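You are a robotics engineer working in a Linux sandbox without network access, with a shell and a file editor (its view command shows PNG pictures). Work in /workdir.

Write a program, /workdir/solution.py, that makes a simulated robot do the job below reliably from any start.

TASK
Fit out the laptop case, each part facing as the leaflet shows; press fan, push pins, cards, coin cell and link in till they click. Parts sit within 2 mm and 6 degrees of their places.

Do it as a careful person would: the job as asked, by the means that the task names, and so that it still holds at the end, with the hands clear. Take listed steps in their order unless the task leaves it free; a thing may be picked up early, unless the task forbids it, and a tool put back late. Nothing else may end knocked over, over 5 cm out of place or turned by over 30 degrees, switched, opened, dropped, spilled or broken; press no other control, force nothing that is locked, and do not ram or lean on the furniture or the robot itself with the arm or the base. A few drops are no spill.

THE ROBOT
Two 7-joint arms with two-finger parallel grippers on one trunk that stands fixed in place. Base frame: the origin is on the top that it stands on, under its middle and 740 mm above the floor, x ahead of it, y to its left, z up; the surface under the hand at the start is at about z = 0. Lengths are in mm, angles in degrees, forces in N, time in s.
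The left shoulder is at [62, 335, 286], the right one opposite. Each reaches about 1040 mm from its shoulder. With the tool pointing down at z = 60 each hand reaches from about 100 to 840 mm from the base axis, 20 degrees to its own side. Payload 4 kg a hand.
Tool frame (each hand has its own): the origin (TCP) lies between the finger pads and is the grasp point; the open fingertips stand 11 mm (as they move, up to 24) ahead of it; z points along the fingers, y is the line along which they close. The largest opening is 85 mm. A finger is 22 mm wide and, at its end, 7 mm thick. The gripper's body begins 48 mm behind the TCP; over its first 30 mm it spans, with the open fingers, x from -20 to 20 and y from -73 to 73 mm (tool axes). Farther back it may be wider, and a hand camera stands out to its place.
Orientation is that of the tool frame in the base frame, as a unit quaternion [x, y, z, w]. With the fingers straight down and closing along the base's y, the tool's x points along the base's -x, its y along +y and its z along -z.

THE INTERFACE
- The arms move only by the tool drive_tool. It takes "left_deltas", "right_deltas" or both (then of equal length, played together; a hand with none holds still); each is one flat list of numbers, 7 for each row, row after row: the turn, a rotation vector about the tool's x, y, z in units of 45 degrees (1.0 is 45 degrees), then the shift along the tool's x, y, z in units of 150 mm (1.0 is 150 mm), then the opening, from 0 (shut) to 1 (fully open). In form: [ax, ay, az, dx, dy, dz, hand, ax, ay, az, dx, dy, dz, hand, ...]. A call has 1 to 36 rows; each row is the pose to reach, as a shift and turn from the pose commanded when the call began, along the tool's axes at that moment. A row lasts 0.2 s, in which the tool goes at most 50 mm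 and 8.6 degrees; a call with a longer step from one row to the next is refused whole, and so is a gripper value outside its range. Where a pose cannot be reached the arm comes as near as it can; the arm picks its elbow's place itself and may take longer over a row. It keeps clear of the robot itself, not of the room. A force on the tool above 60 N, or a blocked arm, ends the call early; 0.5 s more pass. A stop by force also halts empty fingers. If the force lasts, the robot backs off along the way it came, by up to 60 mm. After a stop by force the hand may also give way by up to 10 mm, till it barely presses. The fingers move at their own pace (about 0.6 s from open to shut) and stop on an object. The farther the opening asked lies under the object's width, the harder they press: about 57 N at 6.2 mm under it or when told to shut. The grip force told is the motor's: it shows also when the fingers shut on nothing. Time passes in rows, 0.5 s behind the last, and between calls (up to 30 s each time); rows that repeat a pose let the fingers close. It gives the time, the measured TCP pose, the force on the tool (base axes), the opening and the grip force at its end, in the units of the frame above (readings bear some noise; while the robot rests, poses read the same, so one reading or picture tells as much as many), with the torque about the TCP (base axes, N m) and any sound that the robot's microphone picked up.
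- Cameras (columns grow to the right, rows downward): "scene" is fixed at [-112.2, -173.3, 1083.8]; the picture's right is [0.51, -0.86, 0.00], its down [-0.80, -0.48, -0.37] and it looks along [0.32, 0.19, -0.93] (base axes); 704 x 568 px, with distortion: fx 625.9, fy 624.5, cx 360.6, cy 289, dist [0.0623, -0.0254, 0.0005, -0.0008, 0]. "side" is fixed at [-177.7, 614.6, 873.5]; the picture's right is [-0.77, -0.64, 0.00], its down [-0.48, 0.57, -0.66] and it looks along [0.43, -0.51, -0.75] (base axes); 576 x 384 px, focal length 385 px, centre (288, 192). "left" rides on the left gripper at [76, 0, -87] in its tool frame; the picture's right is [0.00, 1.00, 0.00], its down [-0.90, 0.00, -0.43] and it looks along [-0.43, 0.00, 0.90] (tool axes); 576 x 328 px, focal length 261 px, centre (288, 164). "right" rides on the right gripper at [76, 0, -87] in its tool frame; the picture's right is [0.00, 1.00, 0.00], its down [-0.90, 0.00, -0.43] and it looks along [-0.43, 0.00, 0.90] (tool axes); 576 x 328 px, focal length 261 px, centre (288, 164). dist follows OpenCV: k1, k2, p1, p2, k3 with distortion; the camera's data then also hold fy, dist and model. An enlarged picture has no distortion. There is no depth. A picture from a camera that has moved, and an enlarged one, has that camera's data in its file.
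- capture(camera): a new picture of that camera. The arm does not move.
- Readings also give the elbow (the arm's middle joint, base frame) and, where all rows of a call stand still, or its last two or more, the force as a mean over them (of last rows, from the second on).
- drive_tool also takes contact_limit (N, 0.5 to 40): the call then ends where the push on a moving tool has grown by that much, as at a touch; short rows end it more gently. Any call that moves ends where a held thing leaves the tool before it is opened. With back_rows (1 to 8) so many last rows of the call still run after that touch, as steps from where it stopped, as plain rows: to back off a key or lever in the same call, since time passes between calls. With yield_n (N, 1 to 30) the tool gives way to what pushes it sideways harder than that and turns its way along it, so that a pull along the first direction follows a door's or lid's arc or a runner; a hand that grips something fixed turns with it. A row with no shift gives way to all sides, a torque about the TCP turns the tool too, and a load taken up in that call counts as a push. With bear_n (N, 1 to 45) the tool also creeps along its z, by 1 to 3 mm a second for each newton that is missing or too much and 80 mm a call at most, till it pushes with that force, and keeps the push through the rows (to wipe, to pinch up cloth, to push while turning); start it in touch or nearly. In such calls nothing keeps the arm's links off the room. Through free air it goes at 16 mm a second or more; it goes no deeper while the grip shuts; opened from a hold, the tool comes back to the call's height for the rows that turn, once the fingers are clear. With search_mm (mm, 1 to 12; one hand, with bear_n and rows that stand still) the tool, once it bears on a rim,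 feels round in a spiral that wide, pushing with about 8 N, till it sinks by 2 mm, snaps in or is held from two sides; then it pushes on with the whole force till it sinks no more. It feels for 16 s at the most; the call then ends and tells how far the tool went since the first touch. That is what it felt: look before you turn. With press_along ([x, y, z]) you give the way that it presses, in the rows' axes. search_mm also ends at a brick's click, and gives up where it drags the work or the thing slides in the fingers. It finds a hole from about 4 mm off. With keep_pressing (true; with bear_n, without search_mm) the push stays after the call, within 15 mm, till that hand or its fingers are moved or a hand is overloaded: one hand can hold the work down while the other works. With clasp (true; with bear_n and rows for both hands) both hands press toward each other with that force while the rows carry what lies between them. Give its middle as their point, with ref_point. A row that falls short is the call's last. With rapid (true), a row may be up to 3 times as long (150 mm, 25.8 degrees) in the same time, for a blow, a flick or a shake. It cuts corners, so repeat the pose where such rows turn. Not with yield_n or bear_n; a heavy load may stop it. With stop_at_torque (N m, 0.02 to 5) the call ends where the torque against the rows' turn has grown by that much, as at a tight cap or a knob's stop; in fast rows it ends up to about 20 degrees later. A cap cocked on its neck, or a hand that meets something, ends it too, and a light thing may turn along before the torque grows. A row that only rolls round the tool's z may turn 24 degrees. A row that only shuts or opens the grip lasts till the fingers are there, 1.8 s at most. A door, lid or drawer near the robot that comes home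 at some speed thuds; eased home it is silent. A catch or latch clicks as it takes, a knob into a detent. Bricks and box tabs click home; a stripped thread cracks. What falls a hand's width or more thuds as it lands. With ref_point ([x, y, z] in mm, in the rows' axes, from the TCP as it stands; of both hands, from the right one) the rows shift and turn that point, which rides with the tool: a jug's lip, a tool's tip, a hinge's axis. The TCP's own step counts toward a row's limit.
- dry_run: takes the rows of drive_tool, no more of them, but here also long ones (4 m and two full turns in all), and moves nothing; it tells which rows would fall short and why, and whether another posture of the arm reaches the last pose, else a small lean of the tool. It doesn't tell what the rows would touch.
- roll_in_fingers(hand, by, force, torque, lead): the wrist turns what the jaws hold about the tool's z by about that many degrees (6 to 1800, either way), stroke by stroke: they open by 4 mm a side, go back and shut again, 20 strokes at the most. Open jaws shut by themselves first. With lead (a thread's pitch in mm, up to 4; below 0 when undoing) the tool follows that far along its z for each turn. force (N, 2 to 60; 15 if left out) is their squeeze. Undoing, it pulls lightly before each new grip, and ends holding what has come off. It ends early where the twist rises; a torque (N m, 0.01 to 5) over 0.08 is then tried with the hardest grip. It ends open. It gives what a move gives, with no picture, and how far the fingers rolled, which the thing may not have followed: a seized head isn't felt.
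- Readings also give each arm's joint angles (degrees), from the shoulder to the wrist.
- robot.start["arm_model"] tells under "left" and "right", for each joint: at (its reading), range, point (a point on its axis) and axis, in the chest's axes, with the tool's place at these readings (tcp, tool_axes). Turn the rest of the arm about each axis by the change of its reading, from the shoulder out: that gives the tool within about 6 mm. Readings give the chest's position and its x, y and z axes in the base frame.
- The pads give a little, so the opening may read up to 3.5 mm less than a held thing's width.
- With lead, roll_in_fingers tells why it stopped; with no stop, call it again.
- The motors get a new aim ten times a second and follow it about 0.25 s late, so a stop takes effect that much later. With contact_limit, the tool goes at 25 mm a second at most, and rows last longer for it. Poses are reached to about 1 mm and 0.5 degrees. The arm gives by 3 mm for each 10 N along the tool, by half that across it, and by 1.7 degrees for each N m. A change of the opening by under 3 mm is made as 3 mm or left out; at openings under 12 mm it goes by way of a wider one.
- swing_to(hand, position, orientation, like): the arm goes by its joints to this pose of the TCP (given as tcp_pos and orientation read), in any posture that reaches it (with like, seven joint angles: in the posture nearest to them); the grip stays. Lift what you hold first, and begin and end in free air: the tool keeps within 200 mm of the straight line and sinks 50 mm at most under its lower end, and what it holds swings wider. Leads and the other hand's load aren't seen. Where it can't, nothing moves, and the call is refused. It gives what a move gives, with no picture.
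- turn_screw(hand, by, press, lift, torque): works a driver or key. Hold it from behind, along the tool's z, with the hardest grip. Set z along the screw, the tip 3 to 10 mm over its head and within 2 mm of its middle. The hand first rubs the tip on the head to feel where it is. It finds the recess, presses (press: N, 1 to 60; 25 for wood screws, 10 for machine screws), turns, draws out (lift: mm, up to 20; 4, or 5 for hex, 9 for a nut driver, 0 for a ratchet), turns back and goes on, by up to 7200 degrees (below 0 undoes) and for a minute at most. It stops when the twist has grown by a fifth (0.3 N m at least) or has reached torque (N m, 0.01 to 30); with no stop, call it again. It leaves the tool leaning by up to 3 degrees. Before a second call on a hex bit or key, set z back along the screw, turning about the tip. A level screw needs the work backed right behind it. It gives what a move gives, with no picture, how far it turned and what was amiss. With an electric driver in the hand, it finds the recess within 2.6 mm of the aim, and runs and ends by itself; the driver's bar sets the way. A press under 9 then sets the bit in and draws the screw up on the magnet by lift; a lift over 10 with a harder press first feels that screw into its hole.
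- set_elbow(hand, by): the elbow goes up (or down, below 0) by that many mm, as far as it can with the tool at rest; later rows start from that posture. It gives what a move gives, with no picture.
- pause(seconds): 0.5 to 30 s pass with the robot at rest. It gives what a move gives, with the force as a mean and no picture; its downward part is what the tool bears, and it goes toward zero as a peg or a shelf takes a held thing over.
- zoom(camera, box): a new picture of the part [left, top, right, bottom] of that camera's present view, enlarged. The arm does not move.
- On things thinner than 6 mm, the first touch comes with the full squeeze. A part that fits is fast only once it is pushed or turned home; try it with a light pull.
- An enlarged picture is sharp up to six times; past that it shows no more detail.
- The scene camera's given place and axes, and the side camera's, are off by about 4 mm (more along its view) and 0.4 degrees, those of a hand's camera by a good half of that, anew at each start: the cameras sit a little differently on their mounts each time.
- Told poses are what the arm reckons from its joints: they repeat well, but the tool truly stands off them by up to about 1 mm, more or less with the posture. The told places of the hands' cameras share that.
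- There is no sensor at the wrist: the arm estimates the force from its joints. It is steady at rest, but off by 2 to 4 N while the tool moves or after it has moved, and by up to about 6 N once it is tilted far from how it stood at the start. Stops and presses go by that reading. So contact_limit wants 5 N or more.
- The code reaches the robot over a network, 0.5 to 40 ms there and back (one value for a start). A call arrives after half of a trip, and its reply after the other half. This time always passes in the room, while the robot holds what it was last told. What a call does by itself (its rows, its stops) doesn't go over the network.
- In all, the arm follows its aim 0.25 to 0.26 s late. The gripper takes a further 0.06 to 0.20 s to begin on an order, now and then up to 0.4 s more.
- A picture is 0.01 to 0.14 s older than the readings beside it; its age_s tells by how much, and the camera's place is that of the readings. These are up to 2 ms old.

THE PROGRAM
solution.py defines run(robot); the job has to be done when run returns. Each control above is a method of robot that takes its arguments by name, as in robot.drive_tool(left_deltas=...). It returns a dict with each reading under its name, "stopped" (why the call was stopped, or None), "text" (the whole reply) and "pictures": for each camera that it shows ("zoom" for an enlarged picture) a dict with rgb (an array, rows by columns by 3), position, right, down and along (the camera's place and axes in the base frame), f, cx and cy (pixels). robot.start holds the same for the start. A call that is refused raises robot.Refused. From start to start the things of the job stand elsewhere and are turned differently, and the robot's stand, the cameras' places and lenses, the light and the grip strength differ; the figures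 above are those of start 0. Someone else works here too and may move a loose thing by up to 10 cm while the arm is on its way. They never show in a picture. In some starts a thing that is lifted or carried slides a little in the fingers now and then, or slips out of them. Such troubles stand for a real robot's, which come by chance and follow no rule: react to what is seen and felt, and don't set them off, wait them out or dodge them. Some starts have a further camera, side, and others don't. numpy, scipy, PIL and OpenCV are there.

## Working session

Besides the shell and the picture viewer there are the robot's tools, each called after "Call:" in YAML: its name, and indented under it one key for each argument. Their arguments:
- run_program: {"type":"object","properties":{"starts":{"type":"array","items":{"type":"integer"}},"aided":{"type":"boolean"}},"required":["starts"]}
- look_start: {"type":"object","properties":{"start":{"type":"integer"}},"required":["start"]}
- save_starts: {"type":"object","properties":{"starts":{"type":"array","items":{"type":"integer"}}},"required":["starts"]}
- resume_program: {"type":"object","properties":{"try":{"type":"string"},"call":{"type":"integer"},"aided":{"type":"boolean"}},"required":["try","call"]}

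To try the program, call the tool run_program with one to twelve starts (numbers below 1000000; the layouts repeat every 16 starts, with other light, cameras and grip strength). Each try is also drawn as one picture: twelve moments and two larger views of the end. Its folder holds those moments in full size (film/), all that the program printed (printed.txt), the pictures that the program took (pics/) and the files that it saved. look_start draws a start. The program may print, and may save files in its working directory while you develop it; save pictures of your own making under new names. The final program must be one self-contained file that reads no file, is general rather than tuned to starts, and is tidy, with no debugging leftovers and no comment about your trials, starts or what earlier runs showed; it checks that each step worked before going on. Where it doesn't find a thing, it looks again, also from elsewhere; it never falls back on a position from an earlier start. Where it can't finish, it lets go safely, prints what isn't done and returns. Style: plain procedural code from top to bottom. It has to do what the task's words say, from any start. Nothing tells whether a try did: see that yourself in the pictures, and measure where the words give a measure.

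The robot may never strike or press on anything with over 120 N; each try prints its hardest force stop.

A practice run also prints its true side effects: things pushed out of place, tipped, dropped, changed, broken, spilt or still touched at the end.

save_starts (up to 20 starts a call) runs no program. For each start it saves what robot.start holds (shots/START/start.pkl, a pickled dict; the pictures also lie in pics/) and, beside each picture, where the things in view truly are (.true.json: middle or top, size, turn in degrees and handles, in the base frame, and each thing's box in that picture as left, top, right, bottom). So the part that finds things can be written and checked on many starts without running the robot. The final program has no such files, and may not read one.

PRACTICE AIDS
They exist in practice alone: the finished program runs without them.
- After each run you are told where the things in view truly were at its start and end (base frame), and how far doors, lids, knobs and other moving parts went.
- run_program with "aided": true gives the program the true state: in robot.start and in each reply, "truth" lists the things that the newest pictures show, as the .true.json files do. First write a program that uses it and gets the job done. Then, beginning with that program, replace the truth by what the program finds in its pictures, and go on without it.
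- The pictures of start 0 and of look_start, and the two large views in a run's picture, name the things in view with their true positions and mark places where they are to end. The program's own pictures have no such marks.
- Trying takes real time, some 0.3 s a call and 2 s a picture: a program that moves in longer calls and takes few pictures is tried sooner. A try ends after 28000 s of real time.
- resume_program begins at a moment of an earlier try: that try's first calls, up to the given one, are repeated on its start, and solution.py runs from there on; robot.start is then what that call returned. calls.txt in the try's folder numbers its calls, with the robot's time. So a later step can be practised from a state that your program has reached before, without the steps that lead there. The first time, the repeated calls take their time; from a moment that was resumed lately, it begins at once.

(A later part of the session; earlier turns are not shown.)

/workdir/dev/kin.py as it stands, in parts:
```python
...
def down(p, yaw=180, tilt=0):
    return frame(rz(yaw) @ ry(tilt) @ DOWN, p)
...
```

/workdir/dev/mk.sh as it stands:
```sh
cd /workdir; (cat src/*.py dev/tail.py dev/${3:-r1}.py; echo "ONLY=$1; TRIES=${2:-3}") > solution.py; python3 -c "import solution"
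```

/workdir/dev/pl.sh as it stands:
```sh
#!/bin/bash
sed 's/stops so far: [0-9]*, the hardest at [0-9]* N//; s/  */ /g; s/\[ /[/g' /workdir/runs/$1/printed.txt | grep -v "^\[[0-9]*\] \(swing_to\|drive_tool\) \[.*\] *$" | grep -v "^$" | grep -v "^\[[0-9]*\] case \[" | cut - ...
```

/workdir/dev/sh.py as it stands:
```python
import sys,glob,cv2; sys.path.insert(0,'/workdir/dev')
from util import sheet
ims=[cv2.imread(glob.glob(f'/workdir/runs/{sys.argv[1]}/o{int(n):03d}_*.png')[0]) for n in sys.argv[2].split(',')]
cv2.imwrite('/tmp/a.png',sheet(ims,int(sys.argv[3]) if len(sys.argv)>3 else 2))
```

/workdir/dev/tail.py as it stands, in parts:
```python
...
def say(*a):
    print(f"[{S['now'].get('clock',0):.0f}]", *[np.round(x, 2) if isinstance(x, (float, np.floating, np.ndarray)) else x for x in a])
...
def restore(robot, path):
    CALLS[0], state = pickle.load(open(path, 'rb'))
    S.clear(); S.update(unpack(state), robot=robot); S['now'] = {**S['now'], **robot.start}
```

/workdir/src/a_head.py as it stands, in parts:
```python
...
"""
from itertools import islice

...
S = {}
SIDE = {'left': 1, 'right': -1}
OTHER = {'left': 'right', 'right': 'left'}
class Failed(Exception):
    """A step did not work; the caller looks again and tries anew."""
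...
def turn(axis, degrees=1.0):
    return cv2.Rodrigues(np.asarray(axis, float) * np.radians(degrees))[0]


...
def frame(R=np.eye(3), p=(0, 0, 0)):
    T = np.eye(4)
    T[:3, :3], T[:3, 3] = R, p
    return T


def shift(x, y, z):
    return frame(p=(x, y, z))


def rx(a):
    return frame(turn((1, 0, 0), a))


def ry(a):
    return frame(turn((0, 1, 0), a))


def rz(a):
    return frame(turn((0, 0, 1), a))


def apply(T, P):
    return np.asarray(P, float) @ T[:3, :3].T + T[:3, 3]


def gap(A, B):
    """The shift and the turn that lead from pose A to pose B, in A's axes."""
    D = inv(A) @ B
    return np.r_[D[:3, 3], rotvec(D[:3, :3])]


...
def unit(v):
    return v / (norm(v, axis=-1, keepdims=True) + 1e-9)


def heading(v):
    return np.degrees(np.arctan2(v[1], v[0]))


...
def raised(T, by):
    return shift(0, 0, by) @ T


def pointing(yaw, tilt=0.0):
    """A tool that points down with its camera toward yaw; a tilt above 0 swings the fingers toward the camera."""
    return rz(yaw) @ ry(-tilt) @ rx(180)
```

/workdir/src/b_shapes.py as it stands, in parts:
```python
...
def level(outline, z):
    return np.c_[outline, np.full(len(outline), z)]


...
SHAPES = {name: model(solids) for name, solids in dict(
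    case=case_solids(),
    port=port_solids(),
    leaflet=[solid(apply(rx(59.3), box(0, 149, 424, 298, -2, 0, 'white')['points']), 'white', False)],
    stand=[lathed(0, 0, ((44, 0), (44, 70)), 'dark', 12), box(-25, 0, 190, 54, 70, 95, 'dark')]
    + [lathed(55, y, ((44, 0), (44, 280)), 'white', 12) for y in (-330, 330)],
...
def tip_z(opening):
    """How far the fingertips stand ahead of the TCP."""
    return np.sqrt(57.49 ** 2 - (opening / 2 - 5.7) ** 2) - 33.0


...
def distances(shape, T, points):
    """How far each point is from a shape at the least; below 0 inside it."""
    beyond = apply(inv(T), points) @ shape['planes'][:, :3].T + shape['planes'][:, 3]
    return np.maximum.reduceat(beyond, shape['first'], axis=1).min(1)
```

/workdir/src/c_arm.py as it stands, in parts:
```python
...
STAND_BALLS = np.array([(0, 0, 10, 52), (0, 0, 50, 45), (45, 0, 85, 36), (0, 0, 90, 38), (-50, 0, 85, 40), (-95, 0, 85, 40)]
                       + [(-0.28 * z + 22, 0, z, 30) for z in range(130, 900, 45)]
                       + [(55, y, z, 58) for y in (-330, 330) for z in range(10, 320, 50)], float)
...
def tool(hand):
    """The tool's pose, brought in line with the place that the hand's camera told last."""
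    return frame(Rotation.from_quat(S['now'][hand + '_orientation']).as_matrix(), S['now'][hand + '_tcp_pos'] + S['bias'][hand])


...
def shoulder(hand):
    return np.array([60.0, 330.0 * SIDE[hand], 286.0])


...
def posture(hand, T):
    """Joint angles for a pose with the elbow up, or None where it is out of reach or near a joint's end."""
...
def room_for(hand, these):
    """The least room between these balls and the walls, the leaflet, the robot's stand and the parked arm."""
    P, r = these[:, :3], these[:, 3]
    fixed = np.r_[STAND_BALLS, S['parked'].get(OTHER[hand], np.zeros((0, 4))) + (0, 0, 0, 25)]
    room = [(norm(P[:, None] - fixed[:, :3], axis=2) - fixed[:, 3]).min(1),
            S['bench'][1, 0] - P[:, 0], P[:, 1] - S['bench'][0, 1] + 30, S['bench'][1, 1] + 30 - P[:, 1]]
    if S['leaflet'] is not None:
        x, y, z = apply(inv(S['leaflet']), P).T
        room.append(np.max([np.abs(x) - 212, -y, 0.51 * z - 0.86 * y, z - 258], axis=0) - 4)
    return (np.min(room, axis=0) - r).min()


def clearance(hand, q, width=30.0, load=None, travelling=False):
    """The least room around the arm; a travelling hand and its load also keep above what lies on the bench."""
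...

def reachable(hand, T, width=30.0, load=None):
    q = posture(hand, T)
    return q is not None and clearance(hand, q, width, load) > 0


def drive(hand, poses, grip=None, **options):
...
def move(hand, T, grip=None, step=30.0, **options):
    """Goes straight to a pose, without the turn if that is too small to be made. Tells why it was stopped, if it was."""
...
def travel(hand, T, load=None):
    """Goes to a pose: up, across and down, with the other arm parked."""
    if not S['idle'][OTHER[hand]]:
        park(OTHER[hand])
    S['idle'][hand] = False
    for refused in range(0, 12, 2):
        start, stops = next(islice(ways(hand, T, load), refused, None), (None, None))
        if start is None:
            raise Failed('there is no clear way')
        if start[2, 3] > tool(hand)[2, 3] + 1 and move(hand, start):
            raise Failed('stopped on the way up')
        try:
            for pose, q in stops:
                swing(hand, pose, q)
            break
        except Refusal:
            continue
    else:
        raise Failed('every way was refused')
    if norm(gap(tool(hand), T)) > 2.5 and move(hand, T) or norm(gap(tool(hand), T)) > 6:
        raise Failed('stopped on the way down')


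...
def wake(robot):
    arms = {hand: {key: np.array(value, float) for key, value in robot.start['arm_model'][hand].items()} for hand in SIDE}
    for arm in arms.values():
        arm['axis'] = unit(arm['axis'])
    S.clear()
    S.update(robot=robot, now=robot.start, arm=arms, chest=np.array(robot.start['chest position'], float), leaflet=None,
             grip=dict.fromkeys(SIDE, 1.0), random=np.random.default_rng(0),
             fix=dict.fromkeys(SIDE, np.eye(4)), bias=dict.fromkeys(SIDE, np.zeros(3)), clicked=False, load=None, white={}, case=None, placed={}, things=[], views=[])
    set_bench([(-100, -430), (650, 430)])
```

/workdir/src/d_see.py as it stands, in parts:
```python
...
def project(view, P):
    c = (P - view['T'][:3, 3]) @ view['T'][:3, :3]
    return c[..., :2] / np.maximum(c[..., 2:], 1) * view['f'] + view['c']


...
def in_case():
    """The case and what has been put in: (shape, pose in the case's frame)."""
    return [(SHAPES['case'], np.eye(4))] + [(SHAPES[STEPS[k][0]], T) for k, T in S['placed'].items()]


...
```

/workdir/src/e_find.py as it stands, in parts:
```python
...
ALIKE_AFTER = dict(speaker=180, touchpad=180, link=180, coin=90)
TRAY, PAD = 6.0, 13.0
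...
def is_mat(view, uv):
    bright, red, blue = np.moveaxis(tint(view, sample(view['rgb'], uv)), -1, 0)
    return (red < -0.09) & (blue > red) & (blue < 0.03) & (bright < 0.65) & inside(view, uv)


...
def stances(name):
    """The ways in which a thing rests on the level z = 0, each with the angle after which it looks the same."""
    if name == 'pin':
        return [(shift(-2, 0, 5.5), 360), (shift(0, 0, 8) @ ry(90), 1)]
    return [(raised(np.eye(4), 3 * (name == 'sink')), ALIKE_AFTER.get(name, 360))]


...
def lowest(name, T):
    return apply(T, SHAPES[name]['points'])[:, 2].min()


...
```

Call:
run_program:
  starts: [3]
  aided: true

```text
start 3: the program ran to its end; ended at 450 s after 274 calls; force stops 0; side effects: none; picture: runs/015_start3/film.png
truly, at the start (base frame, mm): blue touchpad board middle [484.0, -294.0, 15.0], turned -87.0 degrees; long battery pack middle [456.0, 366.0, 16.0], turned -91.0 degrees; laptop speaker middle [261.0, 462.0, 18.0], turned -91.0 degrees; lid hinge middle [286.0, 311.0, 18.0], turned -91.0 degrees; laptop speaker middle [260.0, 406.0, 18.0], turned -91.0 degrees; lid hinge middle [232.0, 312.0, 18.0], turned -91.0 degrees; copper heat sink middle [30.0, 149.0, 6.0], turned 99.0 degrees; green port board middle [467.0, -429.0, 17.0], turned -87.0 degrees; cooling fan middle [367.0, 292.0, 18.0], turned -91.0 degrees; push pin middle [438.0, -189.0, 6.0], turned 107.0 degrees; green memory module middle [414.0, -290.0, 15.0], turned -87.0 degrees; green memory module middle [351.0, -293.0, 15.0], turned 93.0 degrees; red storage card middle [289.0, -301.0, 15.0], turned -87.0 degrees; coin cell middle [372.0, -448.0, 15.0], turned -87.0 degrees; radio card middle [369.0, -386.0, 15.0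], turned -87.0 degrees; orange link connector middle [310.0, -419.0, 16.0], turned -87.0 degrees
truly, at the end (base frame, mm): blue touchpad board middle [484.0, -295.0, 15.0], turned -87.0 degrees; long battery pack middle [456.0, 366.0, 16.0], turned -91.0 degrees; laptop speaker middle [261.0, 462.0, 18.0], turned -91.0 degrees; lid hinge middle [286.0, 311.0, 18.0], turned -91.0 degrees; laptop speaker middle [260.0, 406.0, 18.0], turned -91.0 degrees; lid hinge middle [232.0, 312.0, 18.0], turned -91.0 degrees; copper heat sink middle [30.0, 149.0, 6.0], turned 99.0 degrees; green port board middle [467.0, -430.0, 17.0], turned -87.0 degrees; cooling fan middle [367.0, 292.0, 18.0], turned -91.0 degrees; push pin middle [438.0, -189.0, 6.0], turned 107.0 degrees; push pin middle [271.0, -531.0, 6.0], turned -57.0 degrees; green memory module middle [414.0, -290.0, 15.0], turned -87.0 degrees; green memory module middle [351.0, -293.0, 15.0], turned 93.0 degrees; red storage card middle [290.0, -304.0, 15.0], turned -87.0 degrees; coin cell middle [372.0, -439.0, 13.0], turned -77.0 degrees; radio card middle [370.0, -395.0, 14.0], turned -92.0 degrees
 0.42 open 22.1 grip 18.0 dz 0.62 F [ 1.  -0.5  0.1] 
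[298] radio ov 2.5 z0 0.02 open 22.1 grip 18.4 dz 0.12 F [ 0.6 -0.1 -0.4] 
[303] radio ov 2.0 z0 -0.18 open 22.1 grip 18.7 dz -0.08 F [1.  1.  0.2] 
[309] radio ov 1.6 z0 -0.08 open 22.1 grip 18.4 dz -0.18 F [ 0.6 -1.2  1.3] 
[315] radio ov 1.2 z0 -0.78 open 22.1 grip 18.0 dz -0.68 F [0.3 1.5 0. ] 
[320] radio ov 0.8 z0 0.32 open 22.1 grip 18.4 dz 0.72 F [0.6 1.  1.4] 
[326] radio ov 0.4 z0 -0.08 open 22.1 grip 17.8 dz 0.42 F [0.7 0.5 2.2] 
[332] radio hard ov 3.5 z0 -0.38 open 22.1 grip 29.4 dz -0.48 F [ 0.8  1.1 -0.4] 
[338] radio hard ov 2.5 z0 -0.28 open 22.1 grip 33.1 dz -0.18 F [ 0.4 -1.4 -0.8] 
[343] radio hard ov 1.6 z0 -0.88 open 22.1 grip 33.4 dz 0.52 F [-1.2  0.5  3.1] 
[349] radio hard ov 1.0 z0 -0.28 open 22.1 grip 33.2 dz -0.28 F [-0.2 -0.7  0.1] 
[354] drive_tool  [ 365.19 -386.69   39.14] [0.0, -2.5, 1.4] stopped in row 4 (right hand): the held thing left the tool; the commanded pose is now the measured one
[354] can ov 2.2 z0 -0.05 open 16.3 grip 1.3 dz 0.25 F [ 0.  -2.5  1.4] stopped in row 4 (right hand): the held thing left the tool; the commanded pose is now the measured one
[360] can ov 1.8 z0 -0.45 open 16.8 grip 0.6 dz -0.15 F [-0.1 -1.6  3.2] 
[365] can ov 1.2 z0 -0.75 open 16.8 grip 0.6 dz -0.35 F [-0.3 -0.4  1.8] 
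[368] TRUE(370,-394,14 yaw -93 tilt 30 z[6, 21])
[373] locate 8 coin 0.95 [ 371.8 -448.    13.4] yaw -87 lean 1.7 moved 1 TRUE(372,-448,15 yaw -87 tilt 0 z[13, 16])
[373] PLAN coin right tilt 0.0 cost 0.1 
[385] touch coin 3.86:2 2.56:1 1.66:1 0.76:-0 0.26:0 -0.54:1 -0.64:3 -0.74:5 -0.74:8
[391] coin ov 3.5 z0 0.53 open 20.0 grip 17.5 dz 0.53 F [ 0.8 -0.7  1.5] 
[396] coin ov 2.5 z0 -0.17 open 19.6 grip 18.1 dz 0.03 F [ 0.2  1.3 -0.2] 
[402] coin ov 2.0 z0 -0.27 open 17.7 grip 0.1 dz -0.17 F [0.1 0.3 1.9] 
[408] coin ov 1.6 z0 0.13 open 17.7 grip 0.1 dz 0.13 F [1.2 1.4 1. ] 
[414] coin ov 1.2 z0 0.23 open 17.7 grip 0.2 dz 0.13 F [-0.2  0.5  0.9] 
[419] coin ov 0.8 z0 -0.57 open 17.7 grip 0.0 dz -0.57 F [0.7 1.6 1.5] 
[425] coin ov 0.4 z0 0.23 open 17.7 grip 0.1 dz 0.23 F [-0.8 -0.8 -0.9] 
[430] coin hard ov 3.5 z0 -0.27 open 14.0 grip 2.0 dz 0.23 F [-0.1  3.4 -0.5] 
[436] coin hard ov 2.5 z0 -0.17 open 13.1 grip 0.9 dz 0.33 F [0.9 1.5 2.3] 
[442] coin hard ov 1.6 z0 0.13 open 13.1 grip 0.2 dz 0.33 F [ 0.6 -0.3  0.1] 
[448] coin hard ov 1.0 z0 0.33 open 13.1 grip 0.1 dz 0.33 F [ 0.  -1.   0.9] 
[450] TRUE(372,-439,13 yaw -77 tilt 37 z[5, 21])
[450] STATE end call 274
```

```bash
cd /workdir; bash dev/pl.sh 015_start3 200 | sed -n '/STATE setup/,/radio ov 2.5/p'; python3 dev/sh.py 015_start3 $(ls runs/015_start3 | grep after | cut -c2-4 | tr '\n' ',' | sed 's/,$//') 2
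```

```text
[118] STATE setup call 59
[172] locate 2 storage 0.84 [289.2 -302.2 13.3] yaw -87 lean 0.6 moved 1 TRUE(289,-301,15 yaw -87 tilt 0 z[13, 17])
[172] PLAN storage left tilt 0.0 cost 0.38 
[184] touch storage 4.05:0 2.85:0 2.05:1 0.65:1 -0.45:1 -0.95:1 -1.15:3 -1.15:5 -1.15:6
[190] storage ov 3.5 z0 0.51 open 22.1 grip 18.0 dz 0.71 F [-0.6 0.7 1.7] 
[196] storage ov 2.5 z0 -0.69 open 22.1 grip 18.3 dz 0.21 F [0.1 0.4 1.6] 
[202] storage ov 2.0 z0 -0.29 open 22.1 grip 18.4 dz -0.19 F [-0.7 -0.5 0.2] 
[207] storage ov 1.6 z0 0.41 open 22.1 grip 18.0 dz 0.11 F [-0.8 -0.6 -0.4] 
[213] storage ov 1.2 z0 -0.29 open 22.1 grip 17.9 dz 0.21 F [-0.3 -0.6 -0.5] 
[219] storage ov 0.8 z0 -0.29 open 19.1 grip 0.1 dz -0.09 F [-0.4 0.6 -1.3] 
[224] storage ov 0.4 z0 0.01 open 19.1 grip 0.1 dz 0.01 F [-0.8 1. 0.1] 
[230] storage hard ov 3.5 z0 0.81 open 22.1 grip 38.2 dz 1.01 F [-0.2 0.9 0.5] 
[236] storage hard ov 2.5 z0 0.01 open 22.1 grip 37.7 dz 0.01 F [-0.3 -0.4 0.2] 
[242] storage hard ov 1.6 z0 -0.39 open 22.1 grip 38.2 dz -0.19 F [-1. 0.5 1.6] 
[248] storage hard ov 1.0 z0 -0.09 open 15.6 grip 0.0 dz 2.61 F [-1.8 0.3 5. ] 
[250] TRUE(290,-304,15 yaw -87 tilt 0 z[13, 17])
[274] locate 5 radio 0.87 [369.2 -386.1 12.8] yaw -87 lean 3.1 moved 1 TRUE(369,-386,15 yaw -87 tilt 0 z[13, 17])
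[274] PLAN radio right tilt 3.12 cost 0.36 
[286] touch radio 3.72:0 2.72:2 2.82:2 1.82:1 0.72:0 0.02:2 -0.08:6 -0.18:9
[292] radio ov 3.5 z0 0.42 open 22.1 grip 18.0 dz 0.62 F [1. -0.5 0.1] 
[298] radio ov 2.5 z0 0.02 open 22.1 grip 18.4 dz 0.12 F [0.6 -0.1 -0.4] 
```

View /tmp/a.png

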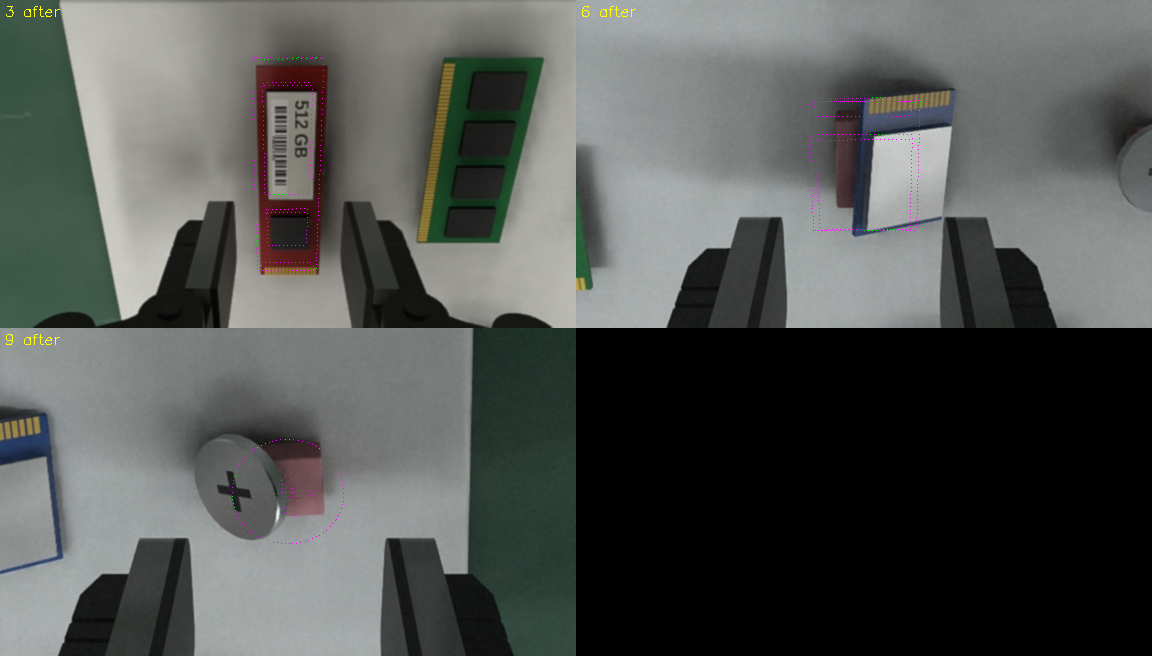

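```bash
cd /workdir; cat > dev/e7.py <<'EOF'
import re
def run(robot):
    restore(robot, '/workdir/runs/015_start3/state_setup.pkl')
    first = True
    try:
        for hand, tag, a, b in (('right', 'other base front', (280, 300), (90, 325)), ('right', 'other base side', (140, 120), (70, 300)), ('right', 'pole front', (200, 0), (20, 0)), ('right', 'pole side', (20, -170), (0, -20)),
                                ('right', 'own base front', (300, -330), (100, -330)), ('right', 'own base in', (120, -120), (60, -290))):
            for yaw, tilt in ((0, 0), (90, 0), (180, 0), (-90, 0)):
                A = shift(*a, 75) @ pointing(yaw, tilt)
                if not reachable(hand, A): say(tag, yaw, 'start unreachable'); continue
                try: travel(hand, A)
                except Failed as e: continue
                poses = [shift(*(np.array(a) + (np.array(b) - a) * k / 30), 35) @ pointing(yaw, tilt) for k in range(31)]
                rows = [float(v) for d in [gap(tool(hand), p) for p in poses] for v in (*(d[3:] / 45), *(d[:3] / 150), 0.3)]
                r = robot.dry_run(**{hand + '_deltas': rows})
                mine = [None if posture(hand, p) is None else round(clearance(hand, posture(hand, p))) for p in poses]
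                if first: print(r.keys(), r['text']); first = False
                m = re.search(r'rows? (\d+)', r['text']); k = int(m.group(1)) - 1 if m else 30
                say(tag, yaw, 'row', k, poses[k][:2, 3].round(), 'mine', mine[k - 1], mine[k], 'my limit', next((i for i, c in enumerate(mine) if c is None or c <= 0), None), '|', r['text'][:130].replace('\n', ' '))
    except Exception: traceback.print_exc(file=__import__('sys').stdout)
EOF
bash dev/mk.sh "[]" 1 e7; sed -n 58,61p runs/015_start3/calls.txt
```

```text
58 117.9 s swing_to
59 118.0 s zoom
60 150.5 s swing_to
61 152.7 s swing_to
```

Call:
resume_program:
  try: "015_start3"
  call: 59
  aided: true

```text
start 3: the program ran to its end; ended at 223 s after 31 calls; force stops 0; side effects: none; picture: runs/016_start3/film.png
truly, at the start (base frame, mm): blue touchpad board middle [484.0, -294.0, 15.0], turned -87.0 degrees; long battery pack middle [456.0, 366.0, 16.0], turned -91.0 degrees; laptop speaker middle [261.0, 462.0, 18.0], turned -91.0 degrees; lid hinge middle [286.0, 311.0, 18.0], turned -91.0 degrees; laptop speaker middle [260.0, 406.0, 18.0], turned -91.0 degrees; lid hinge middle [232.0, 312.0, 18.0], turned -91.0 degrees; copper heat sink middle [30.0, 149.0, 6.0], turned 99.0 degrees; green port board middle [467.0, -429.0, 17.0], turned -87.0 degrees; cooling fan middle [367.0, 292.0, 18.0], turned -91.0 degrees; push pin middle [438.0, -189.0, 6.0], turned 107.0 degrees; green memory module middle [414.0, -290.0, 15.0], turned -87.0 degrees; green memory module middle [351.0, -293.0, 15.0], turned 93.0 degrees; red storage card middle [289.0, -301.0, 15.0], turned -87.0 degrees; coin cell middle [372.0, -448.0, 15.0], turned -87.0 degrees; radio card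 middle [369.0, -386.0, 15.0], turned -87.0 degrees; orange link connector middle [310.0, -419.0, 16.0], turned -87.0 degrees
truly, at the end (base frame, mm): blue touchpad board middle [484.0, -294.0, 15.0], turned -87.0 degrees; long battery pack middle [456.0, 366.0, 16.0], turned -91.0 degrees; laptop speaker middle [261.0, 462.0, 18.0], turned -91.0 degrees; lid hinge middle [286.0, 311.0, 18.0], turned -91.0 degrees; laptop speaker middle [260.0, 406.0, 18.0], turned -91.0 degrees; lid hinge middle [232.0, 312.0, 18.0], turned -91.0 degrees; copper heat sink middle [30.0, 149.0, 6.0], turned 99.0 degrees; green port board middle [467.0, -429.0, 17.0], turned -87.0 degrees; cooling fan middle [367.0, 292.0, 18.0], turned -91.0 degrees; push pin middle [438.0, -189.0, 6.0], turned 107.0 degrees; push pin middle [271.0, -531.0, 6.0], turned -57.0 degrees; green memory module middle [414.0, -290.0, 15.0], turned -87.0 degrees; green memory module middle [351.0, -293.0, 15.0], turned 93.0 degrees; red storage card middle [289.0, -301.0, 15.0], turned -87.0 degrees; coin cell middle [372.0, -448.0, 15.0], turned -87.0 degrees; radio card middle [369.0, -386.0, 15.0], turned -87.0 degrees
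fall short: row 16, 17, 18, 19, 20, 21, 22, 23, 24, 25, 26, 27, 28, 29, 30, 31 (row 16: the arm would meet the ro
[154] other base side 0 row 16 [103. 216.] mine 5 -1 my limit 16 | right hand would fall short: row 17, 18, 19, 20, 21, 22, 23, 24, 25, 26, 27, 28, 29, 30, 31 (row 17: the arm would meet the robot'
[160] other base side 90 row 13 [110. 198.] mine -11 -17 my limit 10 | right hand would fall short: row 14, 15, 16, 17, 18, 19, 20, 21, 22, 23, 24, 25, 26, 27, 28, 29, 30, 31 (row 14: the arm would mee
[165] other base side 180 row 16 [103. 216.] mine 5 -1 my limit 16 | right hand would fall short: row 17, 18, 19, 20, 21, 22, 23, 24, 25, 26, 27, 28, 29, 30, 31 (row 17: the arm would meet the robot'
[165] other base side -90 start unreachable
[174] pole front 0 row 23 [62.  0.] mine -33 -38 my limit 17 | right hand would fall short: row 24, 25, 26, 27, 28, 29, 30, 31 (row 24: the arm would meet the robot's body; short by 6.0 mm and 
[179] pole front 90 row 16 [104.   0.] mine -44 -49 my limit 8 | right hand would fall short: row 17, 18, 19, 20, 21, 22, 23, 24, 25, 26, 27, 28, 29, 30, 31 (row 17: the arm would meet the robot'
[185] pole front 180 row 17 [98.  0.] mine -31 -37 my limit 4 | right hand would fall short: row 18, 19, 20, 21, 22, 23, 24, 25, 26, 27, 28, 29, 30, 31 (row 18: the arm would meet the robot's bo
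[199] pole front -90 row 16 [104.   0.] mine None None my limit 8 | right hand would fall short: row 17, 18, 19, 20, 21, 22, 23, 24, 25, 26, 27, 28, 29, 30, 31 (row 17: the arm would meet the robot'
[199] pole side 0 start unreachable
[199] pole side 90 start unreachable
[199] pole side 180 start unreachable
[199] pole side -90 start unreachable
[208] own base front 0 row 2 [ 287. -330.] mine None None my limit 0 | right hand would fall short: row 3, 4, 5, 6, 7, 8, 9, 10, 11, 12, 13, 14, 15, 16, 17, 18, 19, 20, 21, 22, 23, 24, 25, 26, 27, 28, 
[213] own base front 90 row 2 [ 287. -330.] mine None None my limit 0 | right hand would fall short: row 3, 4, 5, 6, 7, 8, 9, 10, 11, 12, 13, 14, 15, 16, 17, 18, 19, 20, 21, 22, 23, 24, 25, 26, 27, 28, 
[213] own base front 180 start unreachable
[223] own base front -90 row 3 [ 280. -330.] mine None None my limit 0 | right hand would fall short: row 4, 5, 6, 7, 8, 9, 10, 11, 12, 13, 14, 15, 16, 17, 18, 19, 20, 21, 22, 23, 24, 25, 26, 27, 28, 29,
[223] own base in 0 start unreachable
[223] own base in 90 start unreachable
[223] own base in 180 start unreachable
[223] own base in -90 start unreachable
```

```bash
cd /workdir; bash dev/pl.sh 016_start3 330 | head -8;  grep -n "refused" runs/014_start13/printed.txt runs/013_start13/printed.txt | head -3 | cut -c1-420; grep -n "was refused" runs/014_start13/printed.txt | head -2 | cut -c1-400
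```

```text
dict_keys(['stopped', 'text', 'right hand would fall short', 'truth', 'pictures']) right hand would fall short: row 19, 20, 21, 22, 23, 24, 25, 26, 27, 28, 29, 30, 31 (row 19: the arm would meet the other arm; short by 6.0 mm and 0.0 degrees; no clear posture reaches the last pose from here)
[124] other base front 0 row 18 [166. 315.] mine 11 5 my limit 19 | right hand would fall short: row 19, 20, 21, 22, 23, 24, 25, 26, 27, 28, 29, 30, 31 (row 19: the arm would meet the other arm; sho
[129] other base front 90 row 15 [185. 312.] mine 6 0 my limit 15 | right hand would fall short: row 16, 17, 18, 19, 20, 21, 22, 23, 24, 25, 26, 27, 28, 29, 30, 31 (row 16: the arm would meet the ro
[134] other base front 180 row 11 [210. 309.] mine -9 -15 my limit 9 | right hand would fall short: row 12, 13, 14, 15, 16, 17, 18, 19, 20, 21, 22, 23, 24, 25, 26, 27, 28, 29, 30, 31 (row 12: the arm w
[149] other base front -90 row 15 [185. 312.] mine None None my limit 14 | right hand would fall short: row 16, 17, 18, 19, 20, 21, 22, 23, 24, 25, 26, 27, 28, 29, 30, 31 (row 16: the arm would meet the ro
[154] other base side 0 row 16 [103. 216.] mine 5 -1 my limit 16 | right hand would fall short: row 17, 18, 19, 20, 21, 22, 23, 24, 25, 26, 27, 28, 29, 30, 31 (row 17: the arm would meet the robot'
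[160] other base side 90 row 13 [110. 198.] mine -11 -17 my limit 10 | right hand would fall short: row 14, 15, 16, 17, 18, 19, 20, 21, 22, 23, 24, 25, 26, 27, 28, 29, 30, 31 (row 14: the arm would mee
[165] other base side 180 row 16 [103. 216.] mine 5 -1 my limit 16 | right hand would fall short: row 17, 18, 19, 20, 21, 22, 23, 24, 25, 26, 27, 28, 29, 30, 31 (row 17: the arm would meet the robot'
runs/014_start13/printed.txt:28:[188] act FAILED swing_to was refused: it found no way there; nothing moved
runs/014_start13/printed.txt:29:[188] refused right [ 65.3  39.2  -0.9  92.7 -10.6  51.  -65.5] -> [ 73.  56.   0.  56. -23.  73. -71.] [215. 134.  98.] [130. 293. 117.] other [ -9.6 -16.    0.4  92.2   0.3 103.8   0. ]
runs/014_start13/printed.txt:30:[188] act FAILED swing_to was refused: it found no way there; nothing moved
28:[188] act FAILED swing_to was refused: it found no way there; nothing moved
30:[188] act FAILED swing_to was refused: it found no way there; nothing moved
```

```bash
cd /workdir; python3 dev/sh.py 014_start13 55,56,57,80 2
```

```text
(no output)
```

View /tmp/a.png

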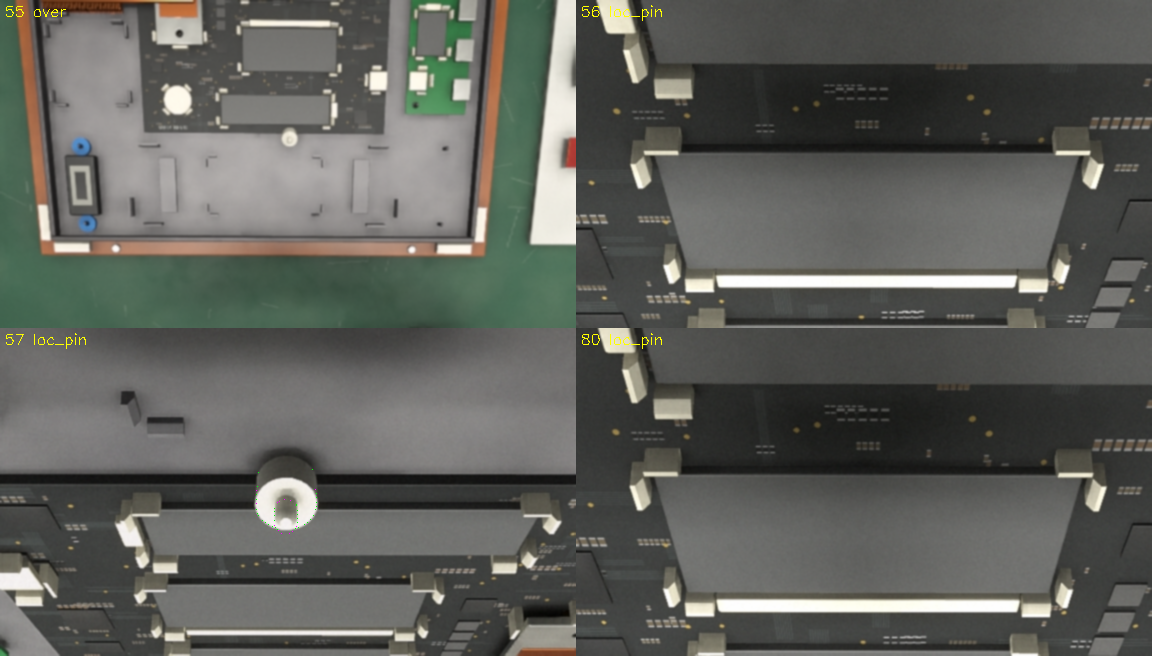

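```bash
cd /workdir; cp -r src /tmp/src_v1; cat > src/f_plan.py <<'EOF'


# ---------------------------------------------------------------- choosing a grip

# The leaflet's steps: the part, its seat in the case and whether it is pressed.
STEPS = [('speaker', (-134, -65, 11), False), ('speaker', (134, -65, 11), False),
         ('hinge', (-122, 88.5, 11), False), ('hinge', (122, 88.5, 11), False),
         ('port', (125, 29, 12.7), False), ('touchpad', (0, -65, 11), False), ('fan', (-124.05, 19, 11), True),
         ('sink', (-58, 61, 17), False), ('pin', (-58, 84, 19), True), ('pin', (-58, 38, 19), True),
         ('memory', (18, 75, 15.3), True), ('memory', (18, 29, 15.3), True), ('coin', (-62, -5, 15.5), True),
         ('storage', (8, -11, 15.3), True), ('link', (96, 9, 16.5), True), ('radio', (118, 40.2, 16.4), True),
         ('battery', (0, -65, 14.3), False)]

# Where a part may be held, the best hold first: the closing line's angle from its y, the width, the place of
# the fingertips, how much higher they may stay, and how far the hold may slide along the part.
HOLDS = dict(speaker=[(90, 21.9, (0, 0, 2), 3.5, 12)],
             hinge=[(90, 39.7, (0, 5, 1), 3, 0), (0, 18.7, (0, 4, 1), 2.5, 0)],
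             port=[(90, 44, (0, 0, -1), 1.7, 24)],
             touchpad=[(0, 40, (0, 0, -1), 1.7, 24)],
             fan=[(axis, 52, (0, 0, 2), 4, 12) for axis in (0, 90)],
             sink=[(0, 10, (-28, 0, 1.5), 2, 0), (0, 15.8, (-55, 0, -3), 3, 0)],
             memory=[(0, 30, (0, 0, -1), 1.7, 20), (90, 68, (0, 0, -1), 1.7, 6)],
             coin=[(axis, 19.8, (0, 0, -0.9), 1.6, 6) for axis in (0, 90, 45, 135)],
             storage=[(0, 22, (0, 0, -1), 1.7, 24), (90, 80.1, (0, 0, -1), 1.7, 0)],
             link=[(0, 13.9, (0, 0, -0.2), 2, 12), (90, 44, (0, 0, -0.2), 2, 0)],
             radio=[(90, 22.1, (0, 0, -0.9), 1.6, 6), (0, 30, (0, 0, -0.9), 1.6, 6)],
             battery=[(0, 53.6, (0, 0, 1), 2.5, 30)])
TILTS = (0, 8, -8, 15, -15, 22, -22, 30, -30, 36, -36)
OPEN_BY = 8.0
LET_GO = 3.0


def home(k):
    name, place, _ = STEPS[k]
    return shift(*place) @ ry(-90 * (name == 'pin'))


def corner_at(corner, yaw, tilt, width):
    """The tool's pose that puts the fingertips' lower corner at this point."""
    return shift(*corner) @ pointing(yaw, tilt) @ shift(np.copysign(11, tilt), 0, -tip_z(width))


def grips(name, T):
    """The ways to hold a part that lies at T, the best first. grip is the tool's pose in the part's frame;
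    a grip that is not true serves only to lay the part down elsewhere. A kind that has failed costs more."""
    found = pin_grips(T) if name == 'pin' else []
    for n, (axis, width, place, spare, play) in enumerate(HOLDS.get(name, [])):
        roll = np.degrees(np.arcsin((T @ rz(axis))[2, 1]))
        for skew in {0, roll * (abs(roll) > 3)}:
            base = shift(*place) @ rz(axis) @ rx(-skew) @ shift(0, 0, -width / 2 * np.sin(np.radians(abs(skew))))
            span = width * np.cos(np.radians(skew)) + 1.6 * np.sin(np.radians(abs(skew)))
            for slide, tilt, flip in product({play * share for share in (-1, -0.5, -0.25, 0, 0.25, 0.5, 1)}, TILTS, (0, 180)):
                a, depth = np.radians(abs(tilt) + 0.01), spare + 0.6
                back = np.copysign(min(22 * np.cos(a), depth / np.tan(a)) - depth * np.tan(a), tilt) / 2
                G = base @ shift(slide, 0, 0) @ rz(flip) @ corner_at((-back, 0, 0), 0, tilt, span)
                found.append(dict(cost=0.8 * n + abs(tilt) / 8 + abs(slide) / 5 + abs(skew) / 4, grip=G, width=span,
                                  spare=spare, true=not skew, kind=(n, round(slide / 16), not skew)))
    for way in found:
        way['cost'] += 4 * S['missed'].count(way['kind'])
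    return sorted(found, key=lambda way: way['cost'])


def pin_grips(T):
    """A lying pin is taken nearly square to the fingers with its shaft standing out past their side, so that the
    hand can turn over and set it in. A standing one is taken from above, or aslant if it has to be laid down."""
    def way(cost, G, spare, true, kind):
        return dict(cost=cost, grip=G, width=11, spare=spare, true=true, kind=kind)

    if abs(T[2, 0]) < 0.6:
        return [way(0, corner_at((20.3, 0, -5.2), 0, -8, 11), 1.2, True, 'square')] + [
            way(0.1 + abs(tilt) / 8 + abs(slide) / 8, shift(4 + slide, 0, -5) @ rz(flip)
                @ corner_at((-np.copysign(11 - abs(tilt) / 4, tilt), 0, 0), 0, tilt, 11), 2.8, False, slide)
            for tilt, flip, slide in product(TILTS, (0, 180), (0, 7, -7))]
    if T[2, 0] > 0:
        return [way(0, ry(90) @ rz(yaw) @ corner_at((-11, 0, 2), 0, 0, 11), 2.8, True, yaw % 180 // 60) for yaw in range(0, 360, 30)]
    return [way(abs(abs(tilt) - 45) / 10, ry(-90) @ rz(yaw) @ corner_at((-tilt / 15, 0, -7.5), 0, tilt, 11), 2, False, yaw % 180 // 60)
            for yaw, tilt in product(range(0, 360, 30), (45, -45, 35, -35, 55, -55))]


def seat_poses(k, G):
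    """The poses in the case's frame at which a part held so is let in. A pin leans a little to keep the hand up."""
    name, place, _ = STEPS[k]
    if name != 'pin':
        return [home(k)]
    slant = max(15 + np.degrees(np.arcsin(G[0, 2])), 0)
    return [shift(*place) @ rz(yaw) @ shift(0, 0, -2) @ ry(slant - 90) @ shift(2, 0, 0) for yaw in range(0, 360, 15)]


def finger_points(width, spread):
    """Points on the fingers' ends, in the tool's frame, while they open by so much from this width."""
    ends = [(x, 0) for x in np.linspace(-11.4, 11.4, 13)] + [(x, -z) for x in (-11.4, 11.4) for z in (2.5, 5, 9)]
    return np.array([(x, side * (w / 2 + y), tip_z(w) + z) for x, z in ends for side in (-1, 1)
                     for w, y in ((width, 0.3), (width, 2), (width, 4.2), (width, 6.6), (min(width + spread, 85), 7))])


def headroom(T, width, spread, things, most=9.0):
    """How far the tool has to stay above this pose for the fingers to keep off these things."""
    points = apply(T, finger_points(width, spread))
    near = [(shape, pose) for shape, pose in things if distances(shape, pose, points.mean(0)[None])[0] < width / 2 + 30]
    for rise in np.arange(0, most, 0.3):
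        if all(distances(shape, pose, points + (0, 0, rise)).min() > 0.05 for shape, pose in near):
            return rise
    return np.inf


def load_of(name, G):
    points = SHAPES[name]['points']
    return apply(inv(G), points[ConvexHull(points).vertices])


def workable(hand, T, width, load=None):
    """Whether the hand can work at this pose and come to it from above."""
    return reachable(hand, T, width, load) and reachable(hand, raised(T, 45), width, load)


def pick_rise(name, T, way):
    """How far a grip has to be raised to keep the fingers off all else. What the part rests on may be touched,
    so the things around it count as lying no higher than its lowest point allows."""
    low, pose = lowest(name, T), T @ way['grip']
    others = [(SHAPES[thing['name']], thing['T']) for thing in S['things']
              if thing['score'] > 0.55 and norm(thing['T'][:2, 3] - T[:2, 3]) > 9]
    sunk = max(distances(SHAPES['case'], S['case'], apply(T, SHAPES[name]['points'])).min(), -1.5)
    others += [(shape, raised(S['case'] @ U, min(sunk, 0))) for shape, U in in_case()]
    floor = TRAY if low > 10 else low
    rise = max(floor - apply(pose, finger_points(way['width'], 0))[:, 2].min(), 0)
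    return rise + headroom(raised(pose, rise), way['width'], OPEN_BY, others, way['spare'] - rise)


def stretch(hand, T):
    """A small cost for working near either end of the arm's reach."""
    return ((norm(apply(T, (0, 0, -310)) - shoulder(hand)) - 480) / 250) ** 4


def lifts(name, T, way):
    """The hands that can take a part from T with this grip, each with the grip as it then is."""
    hands = [hand for hand in SIDE if workable(hand, T @ way['grip'], way['width'] + OPEN_BY)]
    rise = pick_rise(name, T, way) if hands else np.inf
    return [dict(way, hand=hand, rise=rise, grip=inv(T) @ raised(T @ way['grip'], rise),
                 cost=way['cost'] + rise + stretch(hand, T @ way['grip'])) for hand in hands if rise < np.inf]


def way_in(k, hand, G, width):
    """The best pose at the seat for a part held so: (cost, pose in the case's frame)."""
    found = [(np.inf, None)]
    for seat in seat_poses(k, G):
        T = S['case'] @ seat @ G
        if workable(hand, T, width, load_of(STEPS[k][0], G)):
            found.append((headroom(seat @ G, width, LET_GO, in_case(), 6) / 2 + stretch(hand, T), seat))
    return min(found, key=lambda way: way[0])


def direct_plan(k, T):
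    """The best way for one hand to take a part from T to its seat, or None."""
    best = dict(cost=11)
    for way in grips(STEPS[k][0], T):
        if way['cost'] >= best['cost'] - 0.3:
            break
        for lift in lifts(STEPS[k][0], T, way) if way['true'] else []:
            extra, seat = way_in(k, lift['hand'], lift['grip'], lift['width'])
            if lift['cost'] + extra < best['cost']:
                best = dict(lift, cost=lift['cost'] + extra, seat=seat)
    return best if 'seat' in best else None


def free_spots(radius):
    """Places on the bare mat with this much room around them, the nearest to the case first."""
    x, y = np.meshgrid(np.arange(*S['bench'][:, 0], 4), np.arange(*S['bench'][:, 1], 4))
    P = np.stack([x, y, 0 * x], -1)
    bare = np.any([is_mat(view, project(view, P)) for view in S['views']], axis=0)
    bare = cv2.medianBlur(np.uint8(bare), 5)
    for thing in S['things']:
        bare[norm(P[..., :2] - thing['T'][:2, 3], axis=-1) < norm(SHAPES[thing['name']]['points'], axis=1).max()] = 0
    room = cv2.distanceTransform(np.pad(bare, 1), cv2.DIST_L2, 5)[1:-1, 1:-1] * 4
    spots = P[::6, ::6][room[::6, ::6] > radius]
    return spots[np.argsort(norm(spots - S['case'][:3, 3], axis=1))]


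def put_pose(name, rest, G, width):
    """The tool's pose that lays a part held so on the mat, with its closing line level."""
    if name == 'pin':
        rest = rest @ rx(np.degrees(np.arctan2(G[1, 2], -G[2, 2])))
    T = rest @ G
    level_out = frame(turn(unit(np.cross(T[:3, 1], (0, 0, 1))), -np.degrees(np.arcsin(T[2, 1]))))
    T = shift(*rest[:3, 3]) @ level_out @ shift(*-rest[:3, 3]) @ T
    return raised(T, 0.3 - apply(T, np.r_[finger_points(width, LET_GO), load_of(name, G)])[:, 2].min())


def staging_plan(k, ways_up):
    """A way to lay a part, held in one of these ways, on the mat where it can be taken anew for its seat, or None."""
    name = STEPS[k][0]
    stance = stances(name)[0][0]
    stance = stance @ ry(4.5) @ shift(0, 0, -1.2) if name == 'sink' else stance
    onward = [(way, hand) for way in grips(name, stance)[:24] if way['true'] for hand in SIDE
              if way_in(k, hand, way['grip'], way['width'])[0] < np.inf]
    for spot in free_spots(norm(SHAPES[name]['points'], axis=1).max() + 30) if ways_up else []:
        found = []
        for yaw in range(0, 360, 45):
            rest = shift(*spot) @ rz(yaw) @ stance
            later = next((way['cost'] + stretch(hand, rest @ way['grip']) for way, hand in onward
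                          if stretch(hand, rest @ way['grip']) < 0.4 and workable(hand, rest @ way['grip'], way['width'] + OPEN_BY)), None)
            for lift in ways_up if later is not None else []:
                T = put_pose(name, rest, lift['grip'], lift['width'])
                if workable(lift['hand'], T, lift['width'], load_of(name, lift['grip'])):
                    found.append(dict(lift, cost=10 + lift['cost'] + later + stretch(lift['hand'], T), rest=rest))
                    break
        if found:
            return min(found, key=lambda plan: plan['cost'])
    return None


def plan_for(k, T):
    """How to take a part from T: straight to its seat if one grip serves, else to the mat. None if no grip does."""
    name = STEPS[k][0]
    ways_up = (lift for way in grips(name, T) for lift in lifts(name, T, way))
    return direct_plan(k, T) or staging_plan(k, sorted(islice(ways_up, 16), key=lambda lift: lift['cost']))


def tidied(name, T):
    """Of the poses that look the same, the one nearest to the case's turn; a pin's is the one with its y level."""
    if name == 'pin':
        y = unit(np.cross((0, 0, 1), T[:3, 0])) if abs(T[2, 0]) < 0.999 else T[:3, 1]
        return frame(np.c_[T[:3, 0], y, np.cross(T[:3, 0], y)], T[:3, 3])
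    period = ALIKE_AFTER.get(name, 360)
    return T @ rz(-period * round(heading((inv(S['case']) @ T)[:, 0]) / period))
EOF
python3 - <<'EOF'
s=open('/workdir/src/a_head.py').read()
s=s.replace("from itertools import islice","from itertools import islice, product")
open('/workdir/src/a_head.py','w').write(s)
s=open('/workdir/src/c_arm.py').read()
s=s.replace("""def reachable(hand, T, width=30.0, load=None):
    q = posture(hand, T)
""","""def reachable(hand, T, width=30.0, load=None):
    if any(hand == other and norm(gap(T, U)[:3]) < 70 and norm(gap(T, U)[3:]) < 35 for other, U in S['barred']):
        return False
    q = posture(hand, T)
""")
s=s.replace("""        if start is None:
            raise Failed('there is no clear way')
        if start[2, 3]""","""        if start is None:
            S['barred'].append((hand, T))
            raise Failed('there is no clear way')
        if start[2, 3]""")
s=s.replace("""    else:
        raise Failed('every way was refused')
    if norm(gap(tool(hand), T)) > 2.5 and move(hand, T) or norm(gap(tool(hand), T)) > 6:
        raise Failed('stopped on the way down')""","""    if norm(gap(tool(hand), T)) > 2.5 and move(hand, T):
        raise Failed('stopped on the way down')
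    if norm(gap(tool(hand), T)) > 6:
        S['barred'].append((hand, T))
        raise Failed('the arm fell short')""")
s=s.replace("""    for refused in range(0, 12, 2):
        start""","""    for refused in count(0, 2):
        start""")
s=s.replace("""    fixed = np.r_[STAND_BALLS, S['parked'].get(OTHER[hand], np.zeros((0, 4))) + (0, 0, 0, 25)]
""","""    other_base = [(55, -330 * SIDE[hand], z, 70 + 20 * (z > 200)) for z in range(10, 320, 50)]
    fixed = np.r_[STAND_BALLS, other_base, S['parked'].get(OTHER[hand], np.zeros((0, 4))) + (0, 0, 0, 25)]
""")
s=s.replace("""             grip=dict.fromkeys(SIDE, 1.0), random=np.random.default_rng(0),
             fix=dict.fromkeys(SIDE, np.eye(4)), bias=dict.fromkeys(SIDE, np.zeros(3)), clicked=False, load=None, white={}, case=None, placed={}, things=[], views=[])""",
"""             case=None, grip=dict.fromkeys(SIDE, 1.0), fix=dict.fromkeys(SIDE, np.eye(4)), bias=dict.fromkeys(SIDE, np.zeros(3)),
             white={}, views=[], things=[], doubted=[], barred=[], missed=[], placed={}, load=None, clicked=False,
             random=np.random.default_rng(0))""")
open('/workdir/src/c_arm.py','w').write(s)
s=open('/workdir/src/a_head.py').read()
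s=s.replace("from itertools import islice, product","from itertools import count, islice, product")
open('/workdir/src/a_head.py','w').write(s)
EOF
grep -n "count" src/*.py
```

```text
src/a_head.py:7:from itertools import count, islice, product
src/b_shapes.py:27:    """An oblong with its corners rounded, counterclockwise from the upper right one."""
src/c_arm.py:174:    for refused in count(0, 2):
src/e_find.py:74:def matches(name, view, area, z, pitch, count, yaws=None):
src/e_find.py:97:        for k in np.argsort(-best[rows, columns])[:count]:
src/f_plan.py:59:        way['cost'] += 4 * S['missed'].count(way['kind'])
src/f_plan.py:118:    so the things around it count as lying no higher than its lowest point allows."""
src/h_job.py:198:    """Makes sure that a part is home, pressing it if it is to click. A part that is not counts as loose again."""
```

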